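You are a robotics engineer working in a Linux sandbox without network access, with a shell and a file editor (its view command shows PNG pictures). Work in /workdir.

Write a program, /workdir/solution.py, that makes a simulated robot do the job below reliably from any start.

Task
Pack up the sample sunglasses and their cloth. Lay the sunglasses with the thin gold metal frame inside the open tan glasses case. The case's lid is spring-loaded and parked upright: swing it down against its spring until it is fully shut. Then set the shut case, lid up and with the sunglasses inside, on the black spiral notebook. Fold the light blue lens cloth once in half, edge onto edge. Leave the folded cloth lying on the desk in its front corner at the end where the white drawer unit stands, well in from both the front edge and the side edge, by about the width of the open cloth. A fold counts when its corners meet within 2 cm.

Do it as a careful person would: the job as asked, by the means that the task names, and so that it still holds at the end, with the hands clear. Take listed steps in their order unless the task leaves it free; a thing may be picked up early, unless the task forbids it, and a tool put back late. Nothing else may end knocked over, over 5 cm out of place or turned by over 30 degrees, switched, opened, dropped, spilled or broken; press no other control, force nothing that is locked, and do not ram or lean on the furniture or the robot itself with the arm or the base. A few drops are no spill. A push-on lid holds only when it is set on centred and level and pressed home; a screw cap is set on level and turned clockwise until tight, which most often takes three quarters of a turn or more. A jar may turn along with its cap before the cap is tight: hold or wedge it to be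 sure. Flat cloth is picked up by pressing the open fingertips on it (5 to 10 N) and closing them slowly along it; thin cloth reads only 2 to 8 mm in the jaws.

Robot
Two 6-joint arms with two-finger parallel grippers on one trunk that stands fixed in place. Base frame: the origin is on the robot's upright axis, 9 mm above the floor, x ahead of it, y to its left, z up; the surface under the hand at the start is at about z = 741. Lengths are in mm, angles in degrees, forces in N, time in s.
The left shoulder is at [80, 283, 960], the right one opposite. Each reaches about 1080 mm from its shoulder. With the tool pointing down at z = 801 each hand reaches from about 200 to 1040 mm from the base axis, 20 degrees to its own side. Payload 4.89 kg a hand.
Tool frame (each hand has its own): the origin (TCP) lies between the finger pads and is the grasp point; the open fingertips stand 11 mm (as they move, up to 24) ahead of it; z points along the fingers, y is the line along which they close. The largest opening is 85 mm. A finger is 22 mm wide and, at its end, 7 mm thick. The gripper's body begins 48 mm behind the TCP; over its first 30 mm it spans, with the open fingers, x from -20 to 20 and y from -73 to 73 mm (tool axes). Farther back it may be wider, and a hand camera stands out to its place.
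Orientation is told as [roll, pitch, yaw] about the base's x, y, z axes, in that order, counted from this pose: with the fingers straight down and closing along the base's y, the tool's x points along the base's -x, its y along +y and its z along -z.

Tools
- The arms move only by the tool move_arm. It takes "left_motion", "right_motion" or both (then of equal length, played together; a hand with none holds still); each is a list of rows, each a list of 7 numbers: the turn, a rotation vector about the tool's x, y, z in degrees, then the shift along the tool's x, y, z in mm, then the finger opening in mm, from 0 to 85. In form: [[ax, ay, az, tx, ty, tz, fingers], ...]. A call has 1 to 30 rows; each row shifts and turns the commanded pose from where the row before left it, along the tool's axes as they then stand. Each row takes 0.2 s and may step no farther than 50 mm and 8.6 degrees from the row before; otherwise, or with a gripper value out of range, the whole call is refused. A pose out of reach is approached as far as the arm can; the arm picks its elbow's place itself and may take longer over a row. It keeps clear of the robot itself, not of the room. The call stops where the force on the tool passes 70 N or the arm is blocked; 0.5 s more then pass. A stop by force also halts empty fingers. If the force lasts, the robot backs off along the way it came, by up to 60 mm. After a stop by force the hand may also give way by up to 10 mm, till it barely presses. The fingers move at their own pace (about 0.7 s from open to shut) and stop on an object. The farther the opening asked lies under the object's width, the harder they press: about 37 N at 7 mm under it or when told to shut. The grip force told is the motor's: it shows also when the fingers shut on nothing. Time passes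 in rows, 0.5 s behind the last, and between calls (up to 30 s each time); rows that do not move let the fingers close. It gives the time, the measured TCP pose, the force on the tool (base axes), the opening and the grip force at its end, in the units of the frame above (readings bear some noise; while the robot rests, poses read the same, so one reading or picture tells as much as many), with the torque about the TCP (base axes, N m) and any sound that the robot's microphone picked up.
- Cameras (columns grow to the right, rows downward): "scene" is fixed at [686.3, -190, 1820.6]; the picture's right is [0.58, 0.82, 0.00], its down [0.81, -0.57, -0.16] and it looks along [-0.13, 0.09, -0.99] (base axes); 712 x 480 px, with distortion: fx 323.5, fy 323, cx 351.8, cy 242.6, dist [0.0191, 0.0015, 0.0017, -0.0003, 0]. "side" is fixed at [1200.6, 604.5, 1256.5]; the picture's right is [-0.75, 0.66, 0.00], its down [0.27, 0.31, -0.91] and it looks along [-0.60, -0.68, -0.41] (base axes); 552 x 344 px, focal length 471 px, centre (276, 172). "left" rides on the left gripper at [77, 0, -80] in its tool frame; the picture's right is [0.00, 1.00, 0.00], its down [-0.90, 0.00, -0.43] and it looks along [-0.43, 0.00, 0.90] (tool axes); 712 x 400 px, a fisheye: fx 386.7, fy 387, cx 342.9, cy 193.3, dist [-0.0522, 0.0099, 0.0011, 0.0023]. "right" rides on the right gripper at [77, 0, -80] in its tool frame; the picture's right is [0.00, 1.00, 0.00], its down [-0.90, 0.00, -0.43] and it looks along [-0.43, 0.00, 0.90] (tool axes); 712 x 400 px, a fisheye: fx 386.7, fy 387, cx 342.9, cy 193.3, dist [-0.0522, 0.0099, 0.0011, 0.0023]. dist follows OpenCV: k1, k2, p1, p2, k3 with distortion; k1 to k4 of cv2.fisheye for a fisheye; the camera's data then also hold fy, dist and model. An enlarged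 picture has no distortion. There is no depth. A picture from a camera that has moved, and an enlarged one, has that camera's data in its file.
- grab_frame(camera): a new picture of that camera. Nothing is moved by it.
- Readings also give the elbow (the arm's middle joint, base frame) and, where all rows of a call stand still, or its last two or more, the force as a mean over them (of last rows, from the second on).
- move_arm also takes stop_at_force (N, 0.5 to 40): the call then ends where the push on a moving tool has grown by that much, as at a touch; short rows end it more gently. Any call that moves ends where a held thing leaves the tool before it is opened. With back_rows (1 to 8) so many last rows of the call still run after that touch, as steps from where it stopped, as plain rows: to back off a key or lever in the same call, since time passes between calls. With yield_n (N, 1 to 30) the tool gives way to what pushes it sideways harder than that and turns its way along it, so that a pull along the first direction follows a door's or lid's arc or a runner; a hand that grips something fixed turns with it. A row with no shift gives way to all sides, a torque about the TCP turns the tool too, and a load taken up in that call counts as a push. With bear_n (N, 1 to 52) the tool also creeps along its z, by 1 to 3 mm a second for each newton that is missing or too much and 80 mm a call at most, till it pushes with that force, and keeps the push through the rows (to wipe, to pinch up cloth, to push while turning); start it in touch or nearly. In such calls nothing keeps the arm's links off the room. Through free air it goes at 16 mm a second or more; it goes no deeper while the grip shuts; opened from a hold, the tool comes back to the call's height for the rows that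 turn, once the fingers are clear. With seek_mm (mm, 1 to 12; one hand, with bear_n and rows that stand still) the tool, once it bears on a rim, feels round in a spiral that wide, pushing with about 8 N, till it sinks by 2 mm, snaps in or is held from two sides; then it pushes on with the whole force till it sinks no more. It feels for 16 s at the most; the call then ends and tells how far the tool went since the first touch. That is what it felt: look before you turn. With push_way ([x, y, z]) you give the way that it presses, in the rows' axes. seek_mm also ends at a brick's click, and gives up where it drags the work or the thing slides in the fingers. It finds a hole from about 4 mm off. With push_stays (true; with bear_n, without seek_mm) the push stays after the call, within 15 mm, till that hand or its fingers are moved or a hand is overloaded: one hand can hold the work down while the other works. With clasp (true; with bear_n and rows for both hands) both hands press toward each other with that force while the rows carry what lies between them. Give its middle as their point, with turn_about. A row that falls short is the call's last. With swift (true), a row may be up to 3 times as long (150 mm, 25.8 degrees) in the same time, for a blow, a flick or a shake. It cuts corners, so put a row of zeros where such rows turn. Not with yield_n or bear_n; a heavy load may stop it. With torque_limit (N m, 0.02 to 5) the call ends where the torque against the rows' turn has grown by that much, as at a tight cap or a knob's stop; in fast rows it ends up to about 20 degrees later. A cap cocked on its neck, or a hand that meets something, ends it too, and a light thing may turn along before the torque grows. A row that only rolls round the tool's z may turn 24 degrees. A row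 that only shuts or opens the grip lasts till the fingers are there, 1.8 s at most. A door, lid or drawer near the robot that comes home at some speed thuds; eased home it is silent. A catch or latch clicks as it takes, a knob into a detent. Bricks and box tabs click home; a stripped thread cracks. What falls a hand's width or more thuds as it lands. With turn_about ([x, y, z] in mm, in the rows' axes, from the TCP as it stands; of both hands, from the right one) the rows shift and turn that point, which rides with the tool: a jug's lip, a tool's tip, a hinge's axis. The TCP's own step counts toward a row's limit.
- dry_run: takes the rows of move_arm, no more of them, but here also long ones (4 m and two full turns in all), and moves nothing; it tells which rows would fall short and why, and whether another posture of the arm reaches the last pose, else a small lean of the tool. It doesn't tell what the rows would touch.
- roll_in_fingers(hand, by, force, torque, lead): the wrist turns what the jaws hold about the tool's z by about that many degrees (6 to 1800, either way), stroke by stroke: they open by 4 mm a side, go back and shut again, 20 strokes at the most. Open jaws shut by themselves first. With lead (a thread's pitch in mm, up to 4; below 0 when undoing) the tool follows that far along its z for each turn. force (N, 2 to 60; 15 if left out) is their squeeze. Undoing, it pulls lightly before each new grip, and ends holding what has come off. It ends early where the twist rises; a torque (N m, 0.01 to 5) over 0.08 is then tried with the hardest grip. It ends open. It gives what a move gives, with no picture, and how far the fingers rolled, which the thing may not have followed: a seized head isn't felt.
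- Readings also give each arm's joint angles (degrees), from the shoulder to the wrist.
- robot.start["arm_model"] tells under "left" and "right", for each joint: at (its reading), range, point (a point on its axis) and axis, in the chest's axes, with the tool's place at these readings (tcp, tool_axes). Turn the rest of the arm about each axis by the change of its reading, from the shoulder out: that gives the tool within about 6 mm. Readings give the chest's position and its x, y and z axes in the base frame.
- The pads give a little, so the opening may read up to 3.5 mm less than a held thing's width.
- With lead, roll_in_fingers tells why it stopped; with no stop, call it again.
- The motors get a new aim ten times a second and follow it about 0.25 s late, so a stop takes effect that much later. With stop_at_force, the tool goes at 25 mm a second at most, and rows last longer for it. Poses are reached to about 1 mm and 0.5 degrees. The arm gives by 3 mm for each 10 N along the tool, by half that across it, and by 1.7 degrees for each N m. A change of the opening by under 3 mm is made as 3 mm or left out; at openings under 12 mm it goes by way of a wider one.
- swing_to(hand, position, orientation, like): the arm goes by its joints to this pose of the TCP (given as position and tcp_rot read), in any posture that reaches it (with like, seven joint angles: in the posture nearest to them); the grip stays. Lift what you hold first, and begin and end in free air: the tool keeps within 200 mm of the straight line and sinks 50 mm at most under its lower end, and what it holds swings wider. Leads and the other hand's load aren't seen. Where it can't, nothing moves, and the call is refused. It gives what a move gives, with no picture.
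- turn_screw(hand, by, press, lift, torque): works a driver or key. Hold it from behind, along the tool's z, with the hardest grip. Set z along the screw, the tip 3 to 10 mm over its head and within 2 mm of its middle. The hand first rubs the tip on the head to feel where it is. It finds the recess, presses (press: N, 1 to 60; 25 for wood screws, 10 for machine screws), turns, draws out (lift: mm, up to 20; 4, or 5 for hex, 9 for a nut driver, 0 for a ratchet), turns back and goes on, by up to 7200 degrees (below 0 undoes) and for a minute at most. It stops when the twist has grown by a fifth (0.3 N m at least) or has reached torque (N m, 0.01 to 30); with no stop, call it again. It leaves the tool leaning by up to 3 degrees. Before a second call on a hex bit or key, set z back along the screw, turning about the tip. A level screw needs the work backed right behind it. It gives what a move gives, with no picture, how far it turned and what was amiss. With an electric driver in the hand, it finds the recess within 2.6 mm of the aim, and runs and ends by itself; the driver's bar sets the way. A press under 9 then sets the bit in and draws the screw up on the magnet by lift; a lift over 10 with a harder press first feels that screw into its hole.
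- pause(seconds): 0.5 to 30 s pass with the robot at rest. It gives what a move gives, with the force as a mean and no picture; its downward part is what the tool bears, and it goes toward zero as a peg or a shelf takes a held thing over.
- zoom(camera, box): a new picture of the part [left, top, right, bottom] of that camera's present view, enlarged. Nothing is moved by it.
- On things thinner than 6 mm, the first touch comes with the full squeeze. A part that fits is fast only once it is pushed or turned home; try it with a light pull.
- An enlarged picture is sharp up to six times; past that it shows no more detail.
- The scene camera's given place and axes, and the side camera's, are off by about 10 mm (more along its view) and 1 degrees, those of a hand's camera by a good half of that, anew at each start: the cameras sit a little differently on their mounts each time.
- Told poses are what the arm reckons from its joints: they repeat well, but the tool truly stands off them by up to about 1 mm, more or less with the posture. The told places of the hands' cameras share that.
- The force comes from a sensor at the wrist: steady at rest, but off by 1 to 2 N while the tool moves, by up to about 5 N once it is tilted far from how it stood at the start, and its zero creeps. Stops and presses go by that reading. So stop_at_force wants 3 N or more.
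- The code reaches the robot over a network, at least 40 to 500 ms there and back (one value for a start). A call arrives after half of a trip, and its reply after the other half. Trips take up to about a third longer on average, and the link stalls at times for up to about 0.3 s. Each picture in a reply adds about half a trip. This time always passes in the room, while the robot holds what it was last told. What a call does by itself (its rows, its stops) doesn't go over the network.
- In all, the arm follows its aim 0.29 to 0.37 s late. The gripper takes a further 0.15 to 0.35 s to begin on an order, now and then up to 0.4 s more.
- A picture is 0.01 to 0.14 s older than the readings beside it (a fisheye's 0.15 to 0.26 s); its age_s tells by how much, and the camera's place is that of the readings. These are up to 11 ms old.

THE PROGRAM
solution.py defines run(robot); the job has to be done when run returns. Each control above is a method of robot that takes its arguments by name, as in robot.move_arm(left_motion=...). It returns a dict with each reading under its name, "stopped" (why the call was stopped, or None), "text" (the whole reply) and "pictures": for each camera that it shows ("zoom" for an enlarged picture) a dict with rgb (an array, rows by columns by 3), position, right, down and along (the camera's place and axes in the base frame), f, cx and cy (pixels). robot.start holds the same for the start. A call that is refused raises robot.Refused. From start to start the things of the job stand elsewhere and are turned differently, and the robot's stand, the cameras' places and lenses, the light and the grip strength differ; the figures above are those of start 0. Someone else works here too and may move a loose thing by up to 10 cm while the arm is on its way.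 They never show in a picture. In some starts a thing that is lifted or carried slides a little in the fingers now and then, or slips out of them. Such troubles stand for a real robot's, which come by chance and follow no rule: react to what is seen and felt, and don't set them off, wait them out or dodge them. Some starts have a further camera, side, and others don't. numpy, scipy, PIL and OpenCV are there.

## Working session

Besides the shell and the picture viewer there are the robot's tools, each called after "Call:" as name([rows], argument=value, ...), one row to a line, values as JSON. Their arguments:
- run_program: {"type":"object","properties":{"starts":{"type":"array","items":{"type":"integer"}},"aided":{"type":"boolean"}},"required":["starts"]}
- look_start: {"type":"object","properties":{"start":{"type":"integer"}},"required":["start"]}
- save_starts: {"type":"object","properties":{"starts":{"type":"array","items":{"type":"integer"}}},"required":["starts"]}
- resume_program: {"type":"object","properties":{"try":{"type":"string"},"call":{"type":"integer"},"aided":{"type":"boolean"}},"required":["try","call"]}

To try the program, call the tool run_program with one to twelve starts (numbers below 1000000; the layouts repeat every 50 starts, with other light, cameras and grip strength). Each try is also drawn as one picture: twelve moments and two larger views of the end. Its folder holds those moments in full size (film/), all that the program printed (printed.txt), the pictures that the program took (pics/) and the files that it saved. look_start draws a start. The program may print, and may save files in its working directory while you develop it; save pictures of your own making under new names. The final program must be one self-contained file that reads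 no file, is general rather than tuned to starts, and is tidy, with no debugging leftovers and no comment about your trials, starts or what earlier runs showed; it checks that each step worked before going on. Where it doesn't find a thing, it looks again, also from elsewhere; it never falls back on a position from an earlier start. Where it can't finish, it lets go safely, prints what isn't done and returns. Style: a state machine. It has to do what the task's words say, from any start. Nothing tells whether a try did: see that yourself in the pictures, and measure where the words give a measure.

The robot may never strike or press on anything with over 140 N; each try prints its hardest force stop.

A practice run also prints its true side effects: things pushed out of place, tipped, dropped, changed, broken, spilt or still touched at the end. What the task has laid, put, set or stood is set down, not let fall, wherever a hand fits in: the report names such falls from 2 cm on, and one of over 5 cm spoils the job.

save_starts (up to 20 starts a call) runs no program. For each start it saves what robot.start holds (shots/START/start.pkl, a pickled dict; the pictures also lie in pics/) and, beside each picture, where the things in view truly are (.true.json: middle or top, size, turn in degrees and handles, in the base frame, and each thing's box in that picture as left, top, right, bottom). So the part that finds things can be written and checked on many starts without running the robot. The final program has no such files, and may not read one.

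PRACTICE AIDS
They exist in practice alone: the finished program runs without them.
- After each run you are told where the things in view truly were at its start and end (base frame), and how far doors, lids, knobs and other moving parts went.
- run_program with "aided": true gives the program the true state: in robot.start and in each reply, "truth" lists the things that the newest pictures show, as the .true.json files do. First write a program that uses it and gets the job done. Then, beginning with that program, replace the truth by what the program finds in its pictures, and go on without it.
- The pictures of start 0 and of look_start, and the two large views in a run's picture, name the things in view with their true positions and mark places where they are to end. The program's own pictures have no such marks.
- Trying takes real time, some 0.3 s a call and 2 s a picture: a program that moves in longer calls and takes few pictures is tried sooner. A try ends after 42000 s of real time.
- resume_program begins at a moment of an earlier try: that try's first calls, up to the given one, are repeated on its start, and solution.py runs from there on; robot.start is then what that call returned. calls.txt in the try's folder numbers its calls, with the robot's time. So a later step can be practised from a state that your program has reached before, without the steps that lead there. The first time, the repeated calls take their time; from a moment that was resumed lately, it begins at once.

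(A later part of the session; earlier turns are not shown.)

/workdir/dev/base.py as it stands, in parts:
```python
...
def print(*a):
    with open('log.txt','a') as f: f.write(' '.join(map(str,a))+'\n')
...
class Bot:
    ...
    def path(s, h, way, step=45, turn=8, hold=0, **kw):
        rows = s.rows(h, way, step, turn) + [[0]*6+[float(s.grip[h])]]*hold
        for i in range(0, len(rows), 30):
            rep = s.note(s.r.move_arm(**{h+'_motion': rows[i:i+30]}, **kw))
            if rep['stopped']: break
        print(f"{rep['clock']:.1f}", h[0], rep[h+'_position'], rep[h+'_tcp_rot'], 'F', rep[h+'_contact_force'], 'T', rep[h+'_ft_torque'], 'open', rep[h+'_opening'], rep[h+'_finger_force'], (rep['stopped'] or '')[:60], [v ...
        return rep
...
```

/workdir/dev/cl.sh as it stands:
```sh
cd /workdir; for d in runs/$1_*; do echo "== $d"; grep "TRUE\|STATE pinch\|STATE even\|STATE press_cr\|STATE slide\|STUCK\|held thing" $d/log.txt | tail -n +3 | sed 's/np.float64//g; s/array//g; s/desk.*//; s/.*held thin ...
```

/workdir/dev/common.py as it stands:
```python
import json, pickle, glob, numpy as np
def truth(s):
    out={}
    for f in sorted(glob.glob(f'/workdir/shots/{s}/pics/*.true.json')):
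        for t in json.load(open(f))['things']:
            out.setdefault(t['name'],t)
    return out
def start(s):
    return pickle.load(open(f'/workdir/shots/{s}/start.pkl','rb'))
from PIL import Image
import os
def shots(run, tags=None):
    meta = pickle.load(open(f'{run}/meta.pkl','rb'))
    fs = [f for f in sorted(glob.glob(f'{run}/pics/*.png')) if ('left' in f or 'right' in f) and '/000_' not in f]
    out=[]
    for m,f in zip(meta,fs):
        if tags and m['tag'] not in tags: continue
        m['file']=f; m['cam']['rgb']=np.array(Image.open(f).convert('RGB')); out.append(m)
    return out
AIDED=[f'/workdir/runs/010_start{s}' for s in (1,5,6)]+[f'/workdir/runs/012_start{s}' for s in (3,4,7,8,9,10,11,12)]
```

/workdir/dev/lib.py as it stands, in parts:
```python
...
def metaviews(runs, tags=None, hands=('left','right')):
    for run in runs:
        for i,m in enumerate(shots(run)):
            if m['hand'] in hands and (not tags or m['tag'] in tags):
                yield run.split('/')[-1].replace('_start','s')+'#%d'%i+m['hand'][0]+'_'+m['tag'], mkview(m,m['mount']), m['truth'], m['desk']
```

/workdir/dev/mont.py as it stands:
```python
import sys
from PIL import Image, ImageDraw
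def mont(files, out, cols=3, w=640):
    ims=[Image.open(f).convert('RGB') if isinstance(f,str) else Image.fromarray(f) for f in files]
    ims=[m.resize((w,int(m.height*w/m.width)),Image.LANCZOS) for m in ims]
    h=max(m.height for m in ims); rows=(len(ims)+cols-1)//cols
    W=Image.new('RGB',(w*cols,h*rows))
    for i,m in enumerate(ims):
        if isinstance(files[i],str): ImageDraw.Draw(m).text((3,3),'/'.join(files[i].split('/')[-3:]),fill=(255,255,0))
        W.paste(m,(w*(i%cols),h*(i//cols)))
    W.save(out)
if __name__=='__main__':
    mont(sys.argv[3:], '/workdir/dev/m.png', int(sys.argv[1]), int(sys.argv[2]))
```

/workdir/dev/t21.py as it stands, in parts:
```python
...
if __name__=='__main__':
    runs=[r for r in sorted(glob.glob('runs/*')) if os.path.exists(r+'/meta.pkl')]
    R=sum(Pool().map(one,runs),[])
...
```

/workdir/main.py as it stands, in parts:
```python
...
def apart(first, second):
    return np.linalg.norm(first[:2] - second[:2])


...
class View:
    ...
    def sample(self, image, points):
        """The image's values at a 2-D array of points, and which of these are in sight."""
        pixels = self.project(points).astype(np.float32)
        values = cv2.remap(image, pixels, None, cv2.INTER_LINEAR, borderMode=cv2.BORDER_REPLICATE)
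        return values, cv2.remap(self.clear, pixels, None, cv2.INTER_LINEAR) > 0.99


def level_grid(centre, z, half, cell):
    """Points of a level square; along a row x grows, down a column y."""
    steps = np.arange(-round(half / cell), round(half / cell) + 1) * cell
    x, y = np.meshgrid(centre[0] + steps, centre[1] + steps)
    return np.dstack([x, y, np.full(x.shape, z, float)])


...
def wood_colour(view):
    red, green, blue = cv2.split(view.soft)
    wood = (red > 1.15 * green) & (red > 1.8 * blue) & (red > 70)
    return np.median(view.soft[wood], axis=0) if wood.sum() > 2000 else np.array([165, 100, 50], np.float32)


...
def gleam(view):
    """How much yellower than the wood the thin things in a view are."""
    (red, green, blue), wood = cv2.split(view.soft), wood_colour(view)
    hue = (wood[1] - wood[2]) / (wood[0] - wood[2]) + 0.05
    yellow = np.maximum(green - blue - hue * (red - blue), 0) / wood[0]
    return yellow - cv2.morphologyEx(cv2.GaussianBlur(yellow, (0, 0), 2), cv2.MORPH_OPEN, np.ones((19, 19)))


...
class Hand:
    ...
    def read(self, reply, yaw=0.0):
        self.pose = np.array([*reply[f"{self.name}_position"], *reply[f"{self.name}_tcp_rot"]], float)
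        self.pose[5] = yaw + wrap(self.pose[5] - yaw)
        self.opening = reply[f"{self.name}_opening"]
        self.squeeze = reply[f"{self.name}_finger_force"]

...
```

```bash
cd /workdir && n=$(grep -n "RESULT drop" runs/044_start429/log.txt | head -1 | cut -d: -f1); sed -n "$n,+105p" runs/044_start429/log.txt | grep -v -E "tan case lid|INHAND|find open" | sed 's/np.float64//g; s/ F \[[^]]*\]//; s/stopped in row.*/STOP/' | cut -c1-130 | sed -n '10,75p'
python3 - <<'E'
import sys; sys.path.insert(0,'/workdir/dev')
from common import *; from mont import mont
fs=[]
for r,idx in (('044_start429',(11,12,13)),('044_start418',(11,12,13)),('044_start433',(11,12,15,16,17,18))):
    M=shots('/workdir/runs/'+r)
    for i in idx: fs.append(np.ascontiguousarray(M[i]['cam']['rgb'][0:300,140:560])); print(r,i,M[i]['tag'])
mont(fs,'/workdir/dev/m.png',3,480)
E
```

```text
RESULT -> take_glasses [ 51.5 -54.3  20.2] yaw -159 tilt 13 z [ 1.2 38.2] arms 1.3 -0.0 casetilt 0
STATE take_glasses desk 745.8 100 
  75.9 l [460.6, 305.8, 966.1] [0.1, 17.1, 0.0] open 85.2 0.1  
   pic 12
   find gold sunglasses [409.6 302.9 745.8] 75.7 score 0.90 err [-0.9 -0.8 -0.3]
  80.4 l [387.5, 278.0, 900.4] [-16.2, 0.0, 75.8] open 54.4 0.0  
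   pic 13
   find gold sunglasses [410.2 304.6 745.8] 76.8 score 0.87 err [ 0.9 -1.   0.8]
  85.4 l [389.1, 279.8, 814.3] [-15.7, 0.1, 76.8] open 54.4 0.1 {'stop_at_force': 6} 
   pic 14
   find gold sunglasses [410.6 305.2 745.8] 77.4 score 0.94 err [ 1.6 -1.3  1.4]
  86.8 l [389.0, 279.7, 814.4] [-16.2, 0.0, 77.3] open 54.4 0.1  
  90.3 l [396.3, 277.9, 789.0] [-16.2, 0.0, 77.3] open 54.4 0.0 {'stop_at_force': 3} 
  91.3 l [397.3, 279.1, 788.0] [-15.7, 0.1, 77.8] open 54.4 0.1  
  94.3 l [397.3, 279.0, 788.0] [-15.7, 0.1, 77.8] open 32.4 0.0  
  96.2 l [397.3, 279.0, 788.0] [-15.7, 0.1, 77.8] open 28.4 0.1  
  98.4 l [397.0, 278.9, 790.2] [-16.2, 0.2, 77.8] open 22.8 4.2  
      MOVED gold sunglasses [409. 304. 766.] [412. 303. 767.] 79.0 9 
  101.0 l [397.1, 278.2, 793.6] [-16.9, 0.2, 77.7] open 14.8 14.7  STOP
      MOVED gold sunglasses [412. 303. 767.] [417. 300. 766.] 79.0 9 
      MOVED tan glasses case [483. 315. 756.] [488. 313. 756.] -124.0 0 
  104.7 l [396.5, 278.3, 791.7] [-16.8, -0.1, 77.6] open 14.8 7.5  
  106.1 l [397.3, 278.2, 812.6] [-16.7, -0.1, 77.6] open 16.4 0.0  STOP
STATE free_left_hand desk 745.8 100 
  109.9 l [397.3, 278.2, 812.6] [-16.7, -0.1, 77.6] open 26.4 0.1  
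  111.9 l [387.0, 280.3, 846.0] [-16.7, -0.1, 77.6] open 26.4 0.1  
  113.2 l [373.0, 283.3, 893.3] [-16.7, -0.1, 77.6] open 26.4 0.2  
STATE check_open_case desk 745.8 100 
  116.8 l [535.1, 314.0, 967.2] [0.0, 17.0, 0.2] open 85.2 0.0  
   pic 15
   frame ('[420.1 298.1 745.8] 79.5 score 0.00 err [ 0.5 -2.1 -1.5]', array([142.4,  43.2]), array([122.2,  92.9])) (12, [747.0, 7
RESULT -> take_glasses [ 52.1 -50.5  20.2] yaw -155 tilt 12 z [ 1.2 38.2] arms 1.3 -0.0 casetilt 0
STATE take_glasses desk 745.8 100 
  118.8 l [461.6, 305.7, 966.1] [-0.1, 17.1, -0.3] open 85.2 0.0  
   pic 16
   find gold sunglasses [419.1 297.4 745.8] 80.8 score 0.94 err [-0.4 -1.2 -0.2]
  123.5 l [408.9, 328.8, 900.2] [-16.0, 0.0, 80.9] open 54.4 0.1  
   pic 17
   find gold sunglasses [418.9 298.5 745.8] 81.3 score 0.91 err [ 0.6 -0.8  0.3]
  128.6 l [408.7, 329.7, 815.3] [-16.0, 0.0, 81.4] open 54.4 0.1 {'stop_at_force': 6} 
   pic 18
   find gold sunglasses [419.2 299.2 745.8] 81.8 score 0.88 err [ 1.4 -1.   0.8]
  129.9 l [408.6, 329.9, 814.3] [-16.0, 0.0, 81.4] open 54.4 0.0  
  134.1 l [417.1, 329.1, 783.4] [-16.0, 0.0, 81.9] open 54.4 0.0 {'stop_at_force': 3} 
  135.1 l [417.2, 329.1, 783.5] [-16.0, 0.0, 81.9] open 54.4 0.0  
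  137.8 l [417.3, 328.0, 783.5] [-16.0, 0.0, 81.9] open 32.4 0.1  
  139.6 l [417.3, 328.0, 783.5] [-16.0, 0.0, 81.9] open 28.4 0.0  
  141.4 l [417.3, 328.0, 783.7] [-16.1, 0.0, 81.9] open 23.6 0.4  
      MOVED gold sunglasses [417. 300. 766.] [420. 298. 766.] 78.0 8 
  143.1 l [417.7, 328.1, 784.7] [-16.3, 0.1, 81.9] open 20.0 2.9  
  145.5 l [417.9, 328.4, 785.1] [-16.4, -0.1, 81.8] open 16.4 0.3  STOP
      MOVED gold sunglasses [420. 298. 766.] [415. 300. 771.] 72.0 18 
      MOVED tan glasses case [488. 313. 756.] [483. 309. 756.] -128.0 0 
  149.2 l [417.7, 328.5, 784.4] [-16.7, 0.1, 81.8] open 12.8 0.1  STOP
      MOVED gold sunglasses [415. 300. 771.] [411. 300. 774.] 72.0 32 
      MOVED tan glasses case [483. 309. 756.] [478. 307. 756.] -130.0 0 
STATE free_left_hand desk 745.8 100 
  152.8 l [417.7, 328.5, 784.7] [-16.7, 0.1, 81.8] open 22.8 0.1  
      MOVED gold sunglasses [411. 300. 774.] [407. 301. 775.] 72.0 25 
      MOVED tan glasses case [478. 307. 756.] [481. 305. 756.] -131.0 0 
  154.8 l [407.3, 329.7, 817.4] [-16.7, 0.1, 81.8] open 22.8 0.1  
      MOVED gold sunglasses [407. 301. 775.] [409. 304. 768.] 55.0 6 
  156.2 l [393.5, 332.1, 865.3] [-16.7, 0.1, 81.8] open 22.8 0.1  
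STATE check_open_case desk 745.8 100 
  157.3 l [393.1, 331.8, 896.0] [-16.7, 0.0, 81.8] open 22.8 0.1  
  161.1 l [541.7, 313.6, 967.2] [0.1, 17.0, 0.1] open 85.2 0.0  
044_start429 11 check_open_case
044_start429 12 take_glasses
044_start429 13 take_glasses
044_start418 11 check_open_case
044_start418 12 take_glasses
044_start418 13 take_glasses
044_start433 11 check_open_case
044_start433 12 take_glasses
044_start433 15 check_open_case
044_start433 16 take_glasses
044_start433 17 take_glasses
044_start433 18 take_glasses
```

View /workdir/dev/m.png

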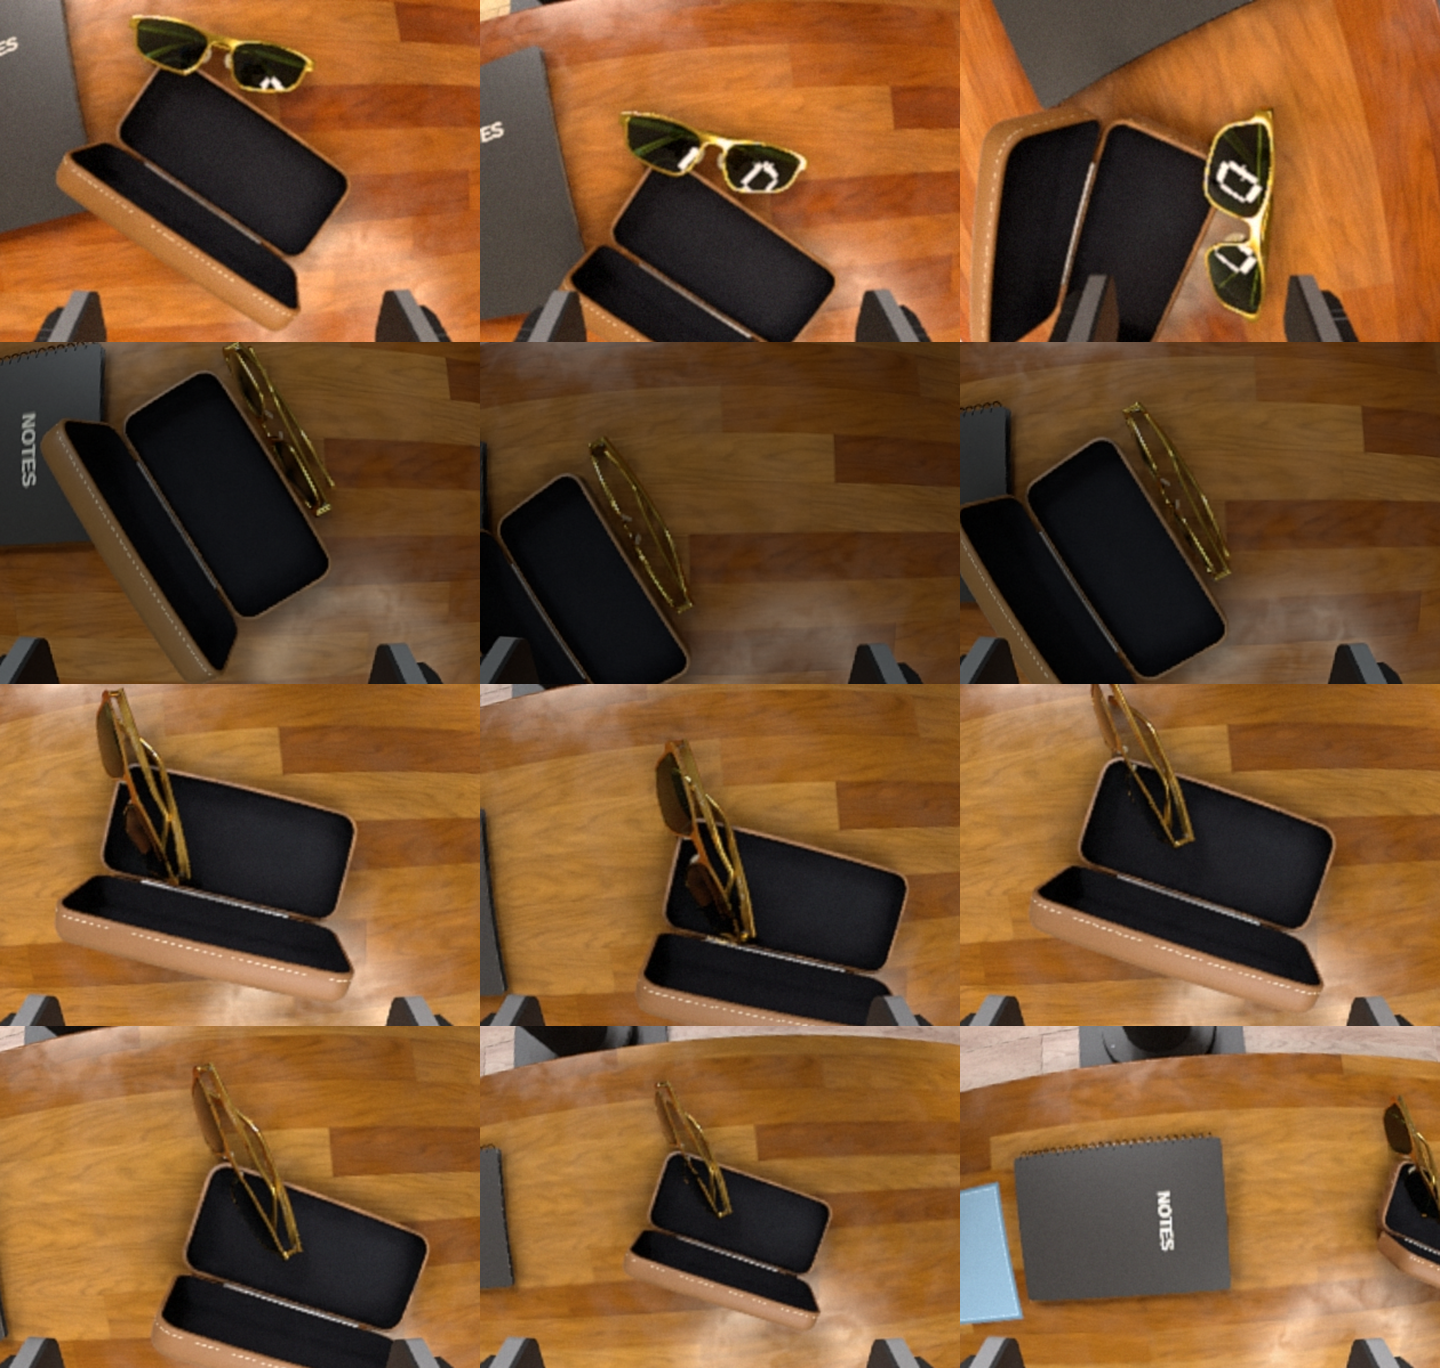

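```bash
cd /workdir && n=$(grep -n "RESULT drop" runs/044_start433/log.txt | head -1 | cut -d: -f1); sed -n "$n,+105p" runs/044_start433/log.txt | grep -v -E "tan case lid|INHAND|find open|find gold sunglasses None" | sed 's/np.float64//g; s/ F \[[^]]*\]//; s/stopped in row.*/STOP/' | cut -c1-130 | sed -n '10,66p'
cat > dev/t24.py <<'E'
exec(open('/workdir/dev/lib.py').read())
V=list(metaviews(['runs/044_start433'])); fs=[]
for i in (11,15,16,17):
    n,v,T,z=V[i]
    g=level_grid(T['gold sunglasses']['centre'],z+22,110,0.5)
    fs.append(v.sample(v.rgb,g)[0].astype(np.uint8))
    gl=v.sample(gleam(v),g)[0]
    fs.append(np.dstack([(gl>t)*255 for t in (0.013,0.02,0.045)]).astype(np.uint8))
    print(wood_colour(v))
mont(fs,'/workdir/dev/m.png',4,400)
E
python3 dev/t24.py
```

```text
RESULT -> take_glasses [ 72.  -18.3  25.9] yaw 122 tilt 34 z [-0.1 51.9] arms 2.2 -0.0 casetilt 0
STATE take_glasses desk 755.1 100 
  76.0 l [446.4, 293.1, 975.9] [0.1, 16.8, 0.0] open 85.2 0.0  
   pic 12
   frame ('[400.7 301.5 755.1] 22.6 score 0.00 err [ 3.6 17.3  3.6]', array([132.7,  19.7]), array([96. , 80.2])) (34, [755.0, 807
  79.4 l [374.0, 290.2, 902.9] [-0.1, 0.2, 22.8] open 54.0 0.0  
  84.0 l [373.9, 290.2, 818.1] [0.3, -0.1, 22.8] open 54.0 0.0 {'stop_at_force': 6} 
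  85.0 l [373.8, 290.2, 818.1] [-0.3, -0.2, 22.3] open 54.0 0.0  
  87.6 l [374.1, 290.2, 802.2] [0.0, 0.2, 22.3] open 54.0 0.1 {'stop_at_force': 3} 
  88.6 l [374.3, 290.9, 801.0] [0.0, 0.2, 22.8] open 54.0 0.0  
  91.4 l [374.4, 290.7, 801.4] [0.0, 0.1, 22.8] open 32.4 0.3  
      MOVED gold sunglasses [403. 284. 781.] [400. 289. 780.] 16.0 33 
      MOVED tan glasses case [437. 350. 765.] [437. 353. 765.] -105.0 0 
  93.0 l [374.5, 290.4, 801.2] [-0.1, -0.1, 22.8] open 28.5 0.2  STOP
      MOVED gold sunglasses [400. 289. 780.] [398. 295. 783.] 24.0 30 
      MOVED tan glasses case [437. 353. 765.] [438. 358. 765.] -105.0 0 
  96.9 l [374.7, 290.8, 803.3] [-0.2, -0.3, 22.8] open 23.7 27.9  STOP
  99.4 l [374.3, 290.8, 810.3] [0.1, 0.0, 22.8] open 24.3 0.0  STOP
      MOVED gold sunglasses [398. 295. 783.] [399. 296. 780.] 26.0 35 
STATE free_left_hand desk 755.1 100 
  103.1 l [374.6, 290.8, 810.5] [0.1, 0.0, 22.8] open 33.9 0.0  
  105.0 l [374.3, 290.9, 845.1] [0.1, 0.0, 22.8] open 33.9 0.1  
  106.4 l [374.2, 290.9, 895.5] [0.1, 0.0, 22.8] open 33.9 0.1  
STATE check_open_case desk 755.1 100 
  107.4 l [374.2, 290.9, 904.9] [0.1, 0.0, 22.8] open 33.9 0.0  
  109.6 l [486.8, 348.7, 976.0] [0.1, 16.9, 0.0] open 85.2 0.0  
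   pic 13
   frame ('[390.  309.5 755.1] 30.0 score 0.00 err [-1.9 16.1  3. ]', array([144.4,  23.7]), array([112.4,  87.4])) (35, [754.0, 8
RESULT -> take_glasses [ 70.9 -21.4  24.9] yaw 132 tilt 35 z [-1.1 50.9] arms 1.5 0.0 casetilt 0
STATE take_glasses desk 755.1 100 
  111.6 l [451.2, 301.3, 976.0] [-0.2, 16.9, -0.1] open 85.2 0.1  
   pic 14
   frame ('[392.8 312.7 755.1] 31.6 score 0.00 err [ 2.1 17.7  4.6]', array([133.8,  20.5]), array([104.3,  81.2])) (35, [754.0, 8
  114.9 l [367.5, 297.9, 903.6] [0.0, 0.0, 31.5] open 54.3 0.0  
  119.5 l [368.3, 297.8, 818.4] [0.0, 0.0, 32.0] open 54.3 0.1 {'stop_at_force': 6} 
  120.5 l [368.3, 298.0, 817.5] [0.0, 0.0, 31.5] open 54.3 0.0  
  123.1 l [367.9, 297.0, 801.1] [0.0, 0.0, 31.5] open 54.3 0.1 {'stop_at_force': 3} 
  124.1 l [368.2, 298.3, 801.6] [0.0, 0.0, 31.5] open 54.3 0.1  
  126.9 l [368.2, 298.2, 801.8] [0.0, 0.0, 31.5] open 32.4 0.1  
      MOVED gold sunglasses [399. 296. 780.] [396. 300. 780.] 21.0 34 
      MOVED tan glasses case [438. 358. 765.] [437. 362. 765.] -107.0 0 
  129.0 l [368.1, 297.9, 802.1] [0.0, 0.1, 31.5] open 36.0 1.6  STOP
      MOVED gold sunglasses [396. 300. 780.] [395. 309. 781.] 35.0 39 
      MOVED tan glasses case [437. 362. 765.] [440. 370. 765.] -108.0 0 
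  132.3 l [368.3, 297.5, 801.8] [-0.2, 0.0, 31.4] open 24.0 0.4  
  134.3 l [368.9, 297.0, 803.3] [0.0, 0.1, 31.4] open 22.5 18.2  
      MOVED gold sunglasses [395. 309. 781.] [396. 307. 784.] 32.0 49 
  135.8 l [368.1, 297.8, 837.7] [-0.1, 0.0, 31.4] open 20.1 0.0  STOP
      MOVED gold sunglasses [396. 307. 784.] [382. 316. 774.] 25.0 51 
STATE free_left_hand desk 755.1 100 
  139.5 l [368.2, 297.8, 837.6] [-0.1, 0.1, 31.3] open 30.3 0.1  
  141.5 l [367.9, 297.5, 872.7] [-0.1, 0.1, 31.3] open 30.3 0.1  
  142.9 l [368.0, 297.7, 922.7] [-0.1, 0.0, 31.4] open 30.3 0.0  
STATE check_open_case desk 755.1 100 
  145.3 l [487.6, 358.8, 975.8] [-0.2, 17.1, -0.2] open 85.2 0.1  
   pic 15
   frame None (51, [753.0, 794.0])
[174.47 115.52  50.68]
[168.94 111.4   48.57]
[172.31 112.98  49.16]
[160.26 103.8   44.62]
```

View /workdir/dev/m.png

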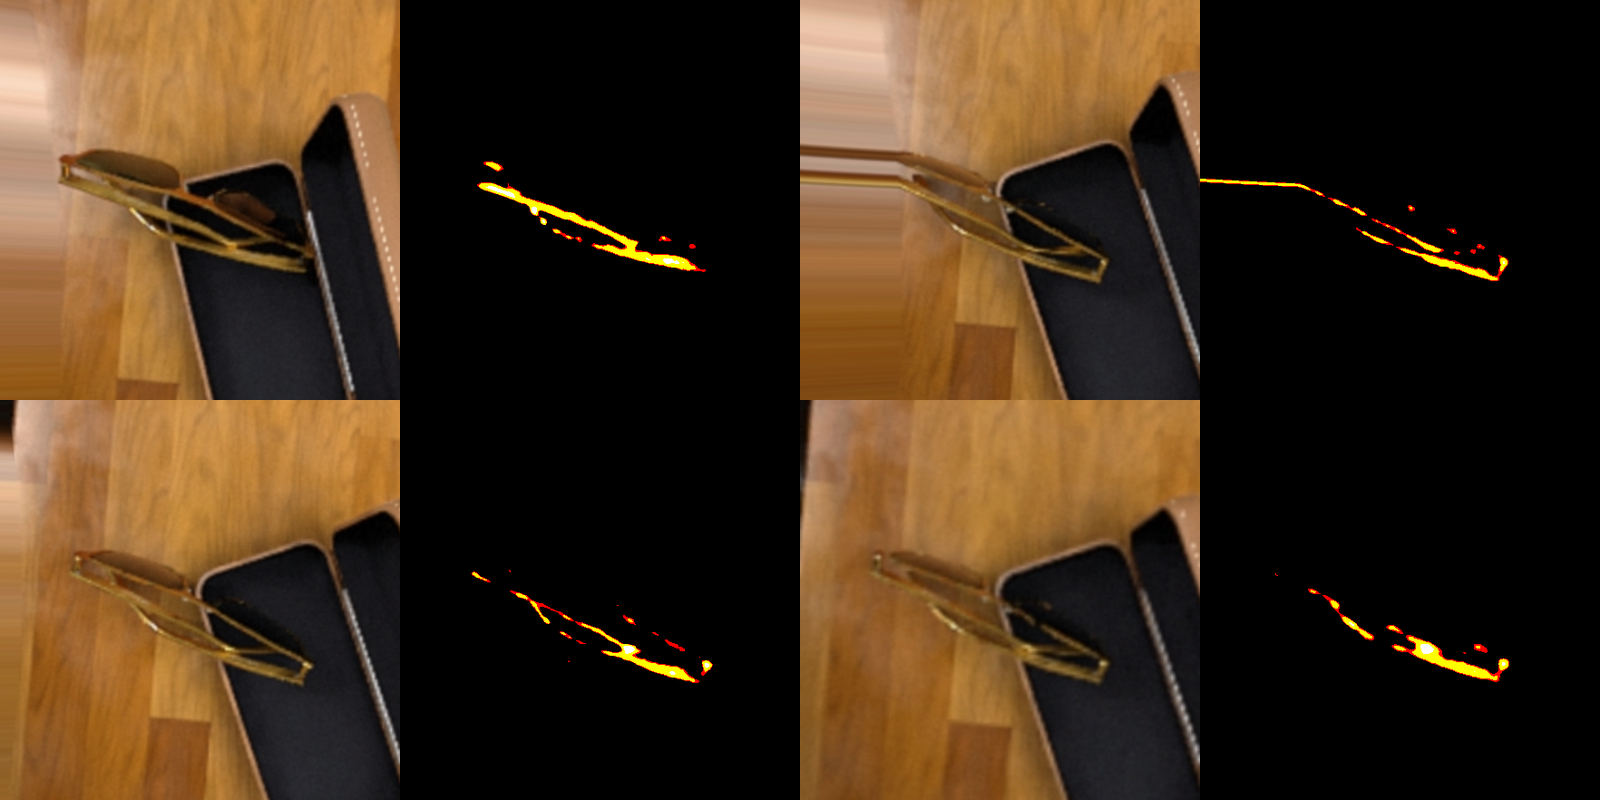

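```bash
cd /workdir && cat > dev/t25.py <<'E'
exec(open('/workdir/dev/lib.py').read())
D=[]
for run in sorted(glob.glob('runs/*')):
    if not os.path.exists(run+'/meta.pkl') or int(run[5:8])<15: continue
    try: M=shots(run)
    except Exception: continue
    T0=truth(int(run.split('start')[-1])%50); last=None
    for i,m in enumerate(M):
        T=m['truth']
        if m['tag']!='take_glasses' or 'gold sunglasses' not in T or 'tan glasses case' not in T or abs(m['rot'][1]-17)>2 or m['pos'][2]-m['desk']>240: continue
        g=T['gold sunglasses']; c=np.array(g['centre'])
        if apart(c,np.array(T0['gold sunglasses']['centre']))<8: continue
        if apart(c,m['pos']-[50,0,0])>70: continue
        if last is not None and apart(c,last)<8: continue
        last=c; D.append((run[5:].replace('_start','s')+'#%d'%i,m))
print(len(D),Counter(n.split('#')[0] for n,_ in D))
pickle.dump(D,open('dev/fallen.pkl','wb'))
E
python3 dev/t25.py
```

```text
46 Counter({'024s1': 9, '044s429': 8, '027s29': 3, '044s418': 3, '044s433': 3, '024s29': 2, '044s401': 2, '044s408': 2, '044s430': 2, '044s435': 2, '015s34': 1, '020s16': 1, '020s17': 1, '020s22': 1, '022s22': 1, '024s39': 1, '026s1': 1, '040s209': 1, '043s316': 1, '044s431': 1})
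```

```bash
cd /workdir && ls && wc -l src/* && cat src/00_head.py src/10_geometry.py
```

```text
__pycache__
dev
main.py
pics
runs
shots
solution.py
src
start0
    5 src/00_head.py
  191 src/10_geometry.py
  316 src/20_finding.py
   69 src/30_motion.py
  174 src/40_planning.py
  388 src/50_job.py
  130 src/60_cloth.py.txt
 1273 total
"""Packs the gold sunglasses into their case, sets the case on the notebook and folds the lens cloth.

The left hand deals with the sunglasses and the case, the right hand with the cloth. Everything is found with
the hand cameras. Lengths are in mm, angles in degrees, forces in N. The state machine is the class Job.
"""
import itertools
from collections import Counter, namedtuple

import cv2
import numpy as np
from scipy.ndimage import maximum_filter1d
from scipy.optimize import least_squares
from scipy.spatial.transform import Rotation

UP = np.array([0.0, 0.0, 1.0])
TOOL_DOWN = np.diag([-1.0, 1.0, -1.0])
CAMERA_AT = np.array([77.0, 0.0, -80.0])
CAMERA_AIM = np.array([-0.292, 0.0, 0.956])


def wrap(angle, period=360.0):
    return (angle + period / 2) % period - period / 2


def apart(first, second):
    return np.linalg.norm(first[:2] - second[:2])


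def heading(yaw):
    return np.array([np.cos(np.radians(yaw)), np.sin(np.radians(yaw)), 0.0])


def turn(vector):
    return Rotation.from_rotvec(vector, degrees=True).as_matrix()


# A pose is [x, y, z, roll, pitch, yaw] of a TCP; its yaw is not wrapped, so it tells how the wrist is wound.

def tool_axes(angles):
    return Rotation.from_euler("xyz", angles, degrees=True).as_matrix() @ TOOL_DOWN


def pose_with(point, angles, in_tool=(0, 0, 0)):
    """The pose that brings a point of the tool to a point of the room."""
    return np.array([*(point - tool_axes(angles) @ in_tool), *angles], float)


def shifted(pose, by):
    return pose + [*by, 0, 0, 0]


def backed(pose, distance):
    return shifted(pose, -distance * tool_axes(pose[3:])[:, 2])


def at_height(pose, z):
    return shifted(pose, UP * (z - pose[2]))


def from_tool(pose, points):
    return points @ tool_axes(pose[3:]).T + pose[:3]


def into_tool(pose, points):
    return (points - pose[:3]) @ tool_axes(pose[3:])


def between(start, end, step, swing):
    """Poses along a straight move, no more than step mm and swing degrees apart."""
    change = end - start
    count = max(1, np.ceil(np.linalg.norm(change[:3]) / step), np.ceil(np.linalg.norm(change[3:]) / swing))
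    return list(np.linspace(start, end, int(count) + 1)[1:])


def eye_pose(point, distance, yaw=0.0, slant=0.0):
    """The pose from which a hand's camera has a point in the free middle of its picture."""
    return pose_with(point, (0, 17 - slant, yaw), CAMERA_AT + distance * CAMERA_AIM)


def tip_ahead(opening):
    """How far the fingertips stand ahead of the TCP at this opening."""
    return float(np.interp(opening, [0, 20, 40, 55, 70, 85], [23.1, 23.4, 21.6, 19.0, 15.4, 10.2]))


def finger_hull(opening, side, margin=0.0):
    """Corner points of one finger with its links, in the tool frame."""
    tip, inner = tip_ahead(opening) + margin, opening / 2 - margin
    sections = [(tip, 11, inner, opening / 2 + 7), (tip - 38, 11, inner, opening / 2 + 14)]
    links = [(tip - 40, 14, inner, opening / 2 + 24), (-55, 20, inner - 8, opening / 2 + 35), (-90, 20, 0, 73)]
    return [np.array([[sx * (x + margin), side * y, z] for z, x, y0, y1 in part for sx in (-1, 1)
                      for y in (y0, y1 + margin)]) for part in (sections, links)]


class View:
    """A picture from a hand camera, with the camera's place corrected for how it sits on its mount."""

    def __init__(self, picture, pose, opening, mount):
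        self.picture, self.pose = picture, pose
        self.rgb = np.asarray(picture["rgb"], np.float32)
        self.soft = cv2.GaussianBlur(self.rgb, (0, 0), 1.0)
        self.focal = np.array([picture["f"], picture.get("fy", picture["f"])])
        self.centre = np.array([picture["cx"], picture["cy"]])
        self.angles = np.linspace(0, 1.5, 300)
        k = picture["dist"]
        self.radii = self.angles * np.polyval([k[3], k[2], k[1], k[0], 1], self.angles ** 2)
        self.remount(mount)
        self.clear = np.ones(self.rgb.shape[:2], np.float32)
        for side in (-1, 1):
            for part in finger_hull(opening, side, 3 if mount.any() else 9):
                self.hide(from_tool(pose, part))

    def hide(self, body):
        """Leaves out the part of the picture that a body covers."""
        self.clear = cv2.fillConvexPoly(self.clear.copy(), cv2.convexHull(self.project(body).astype(np.int32)), 0)

    def remount(self, mount):
        told = np.column_stack([self.picture[name] for name in ("right", "down", "along")])
        tool = tool_axes(self.pose[3:])
        self.position = self.picture["position"] + tool @ mount[:3]
        self.axes = turn(tool @ mount[3:]) @ told

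    def project(self, points):
        local = (points - self.position) @ self.axes
        across = np.hypot(local[..., 0], local[..., 1]) + 1e-9
        radius = np.interp(np.arctan2(across, local[..., 2]), self.angles, self.radii)
        return self.centre + self.focal * local[..., :2] * (radius / across)[..., None]

    def onto(self, pixels, z):
        """Where the rays through these pixels meet the level z."""
        flat = (pixels - self.centre) / self.focal
        radius = np.linalg.norm(flat, axis=-1, keepdims=True) + 1e-9
        angle = np.interp(radius, self.radii, self.angles)
        rays = np.concatenate([flat / radius * np.sin(angle), np.cos(angle)], -1) @ self.axes.T
        return self.position + rays * (z - self.position[2]) / np.minimum(rays[..., 2:], -1e-3)

    def sample(self, image, points):
        """The image's values at a 2-D array of points, and which of these are in sight."""
        pixels = self.project(points).astype(np.float32)
        values = cv2.remap(image, pixels, None, cv2.INTER_LINEAR, borderMode=cv2.BORDER_REPLICATE)
        return values, cv2.remap(self.clear, pixels, None, cv2.INTER_LINEAR) > 0.99


def level_grid(centre, z, half, cell):
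    """Points of a level square; along a row x grows, down a column y."""
    steps = np.arange(-round(half / cell), round(half / cell) + 1) * cell
    x, y = np.meshgrid(centre[0] + steps, centre[1] + steps)
    return np.dstack([x, y, np.full(x.shape, z, float)])


def grain_matches(first, second, centre, z, reach):
    """Pixels of two views that show the same spots of the desk top."""
    grid, half = level_grid(centre, z, 330, 1.0), 20
    plans, usable = [], []
    for view in (first, second):
        plan, seen = view.sample(np.log(view.rgb[..., :2].sum(-1) + 30), grid)
        grain = cv2.GaussianBlur(plan, (0, 0), 1.3) - cv2.GaussianBlur(plan, (0, 0), 6)
        plans.append(np.tanh(grain / 0.06))
        usable.append(cv2.erode(seen.astype(np.uint8), np.ones((2 * half + 13,) * 2), borderValue=0))
    both = usable[0] & usable[1]
    edge = half + reach
    both[:edge], both[-edge - 1:], both[:, :edge], both[:, -edge - 1:] = 0, 0, 0, 0
    corners = cv2.goodFeaturesToTrack(plans[0], 400, 0.005, 14, mask=both, blockSize=15)
    here, there = [], []
    for column, row in [] if corners is None else corners[:, 0].astype(int):
        patch = plans[0][row - half:row + half + 1, column - half:column + half + 1]
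        area = plans[1][row - edge:row + edge + 1, column - edge:column + edge + 1]
        likeness = cv2.matchTemplate(area, patch, cv2.TM_CCOEFF_NORMED)
        _, best, _, (u, v) = cv2.minMaxLoc(likeness)
        if best > 0.6 and 0 < u < 2 * reach and 0 < v < 2 * reach:
            shift = [at - reach + (c - a) / (2 * (2 * best - a - c) + 1e-9)
                     for at, (a, _, c) in ((u, likeness[v, u - 1:u + 2]), (v, likeness[v - 1:v + 2, u]))]
            here.append(grid[row, column])
            there.append(grid[row, column] + [*shift, 0])
    return first.project(np.reshape(here, (-1, 3))), second.project(np.reshape(there, (-1, 3)))


def calibrate(views, centre, z, z_doubt):
    """The camera's mount error and the desk's height that make these views of the desk agree.

    Also tells on how many spots they agree."""
    guess = np.array([0, 0, 0, 0, 0, 0, z], float)
    doubt = np.array([4, 4, 5, 0.5, 0.5, 0.5, z_doubt])
    state, agreeing = guess.copy(), 0

    def gaps(trial):
        for view in views:
            view.remount(trial[:6])
        return np.concatenate([(a.onto(p, trial[6]) - b.onto(q, trial[6]))[:, :2] for a, b, p, q in pairs])

    for reach, scales in ((36, (6, 2, 0.8)), (8, (1.0, 0.4))):
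        pairs = [(a, b, *grain_matches(a, b, centre, state[6], reach)) for a, b in itertools.combinations(views, 2)]
        for scale in scales:
            state = least_squares(lambda trial: np.append(gaps(trial), 0.5 * scale * (trial - guess) / doubt),
                                  state, loss="cauchy", f_scale=scale, x_scale=doubt).x
        agreeing = int((np.linalg.norm(gaps(state), axis=1) < 1.0).sum())
    return state[:6], state[6], agreeing
```

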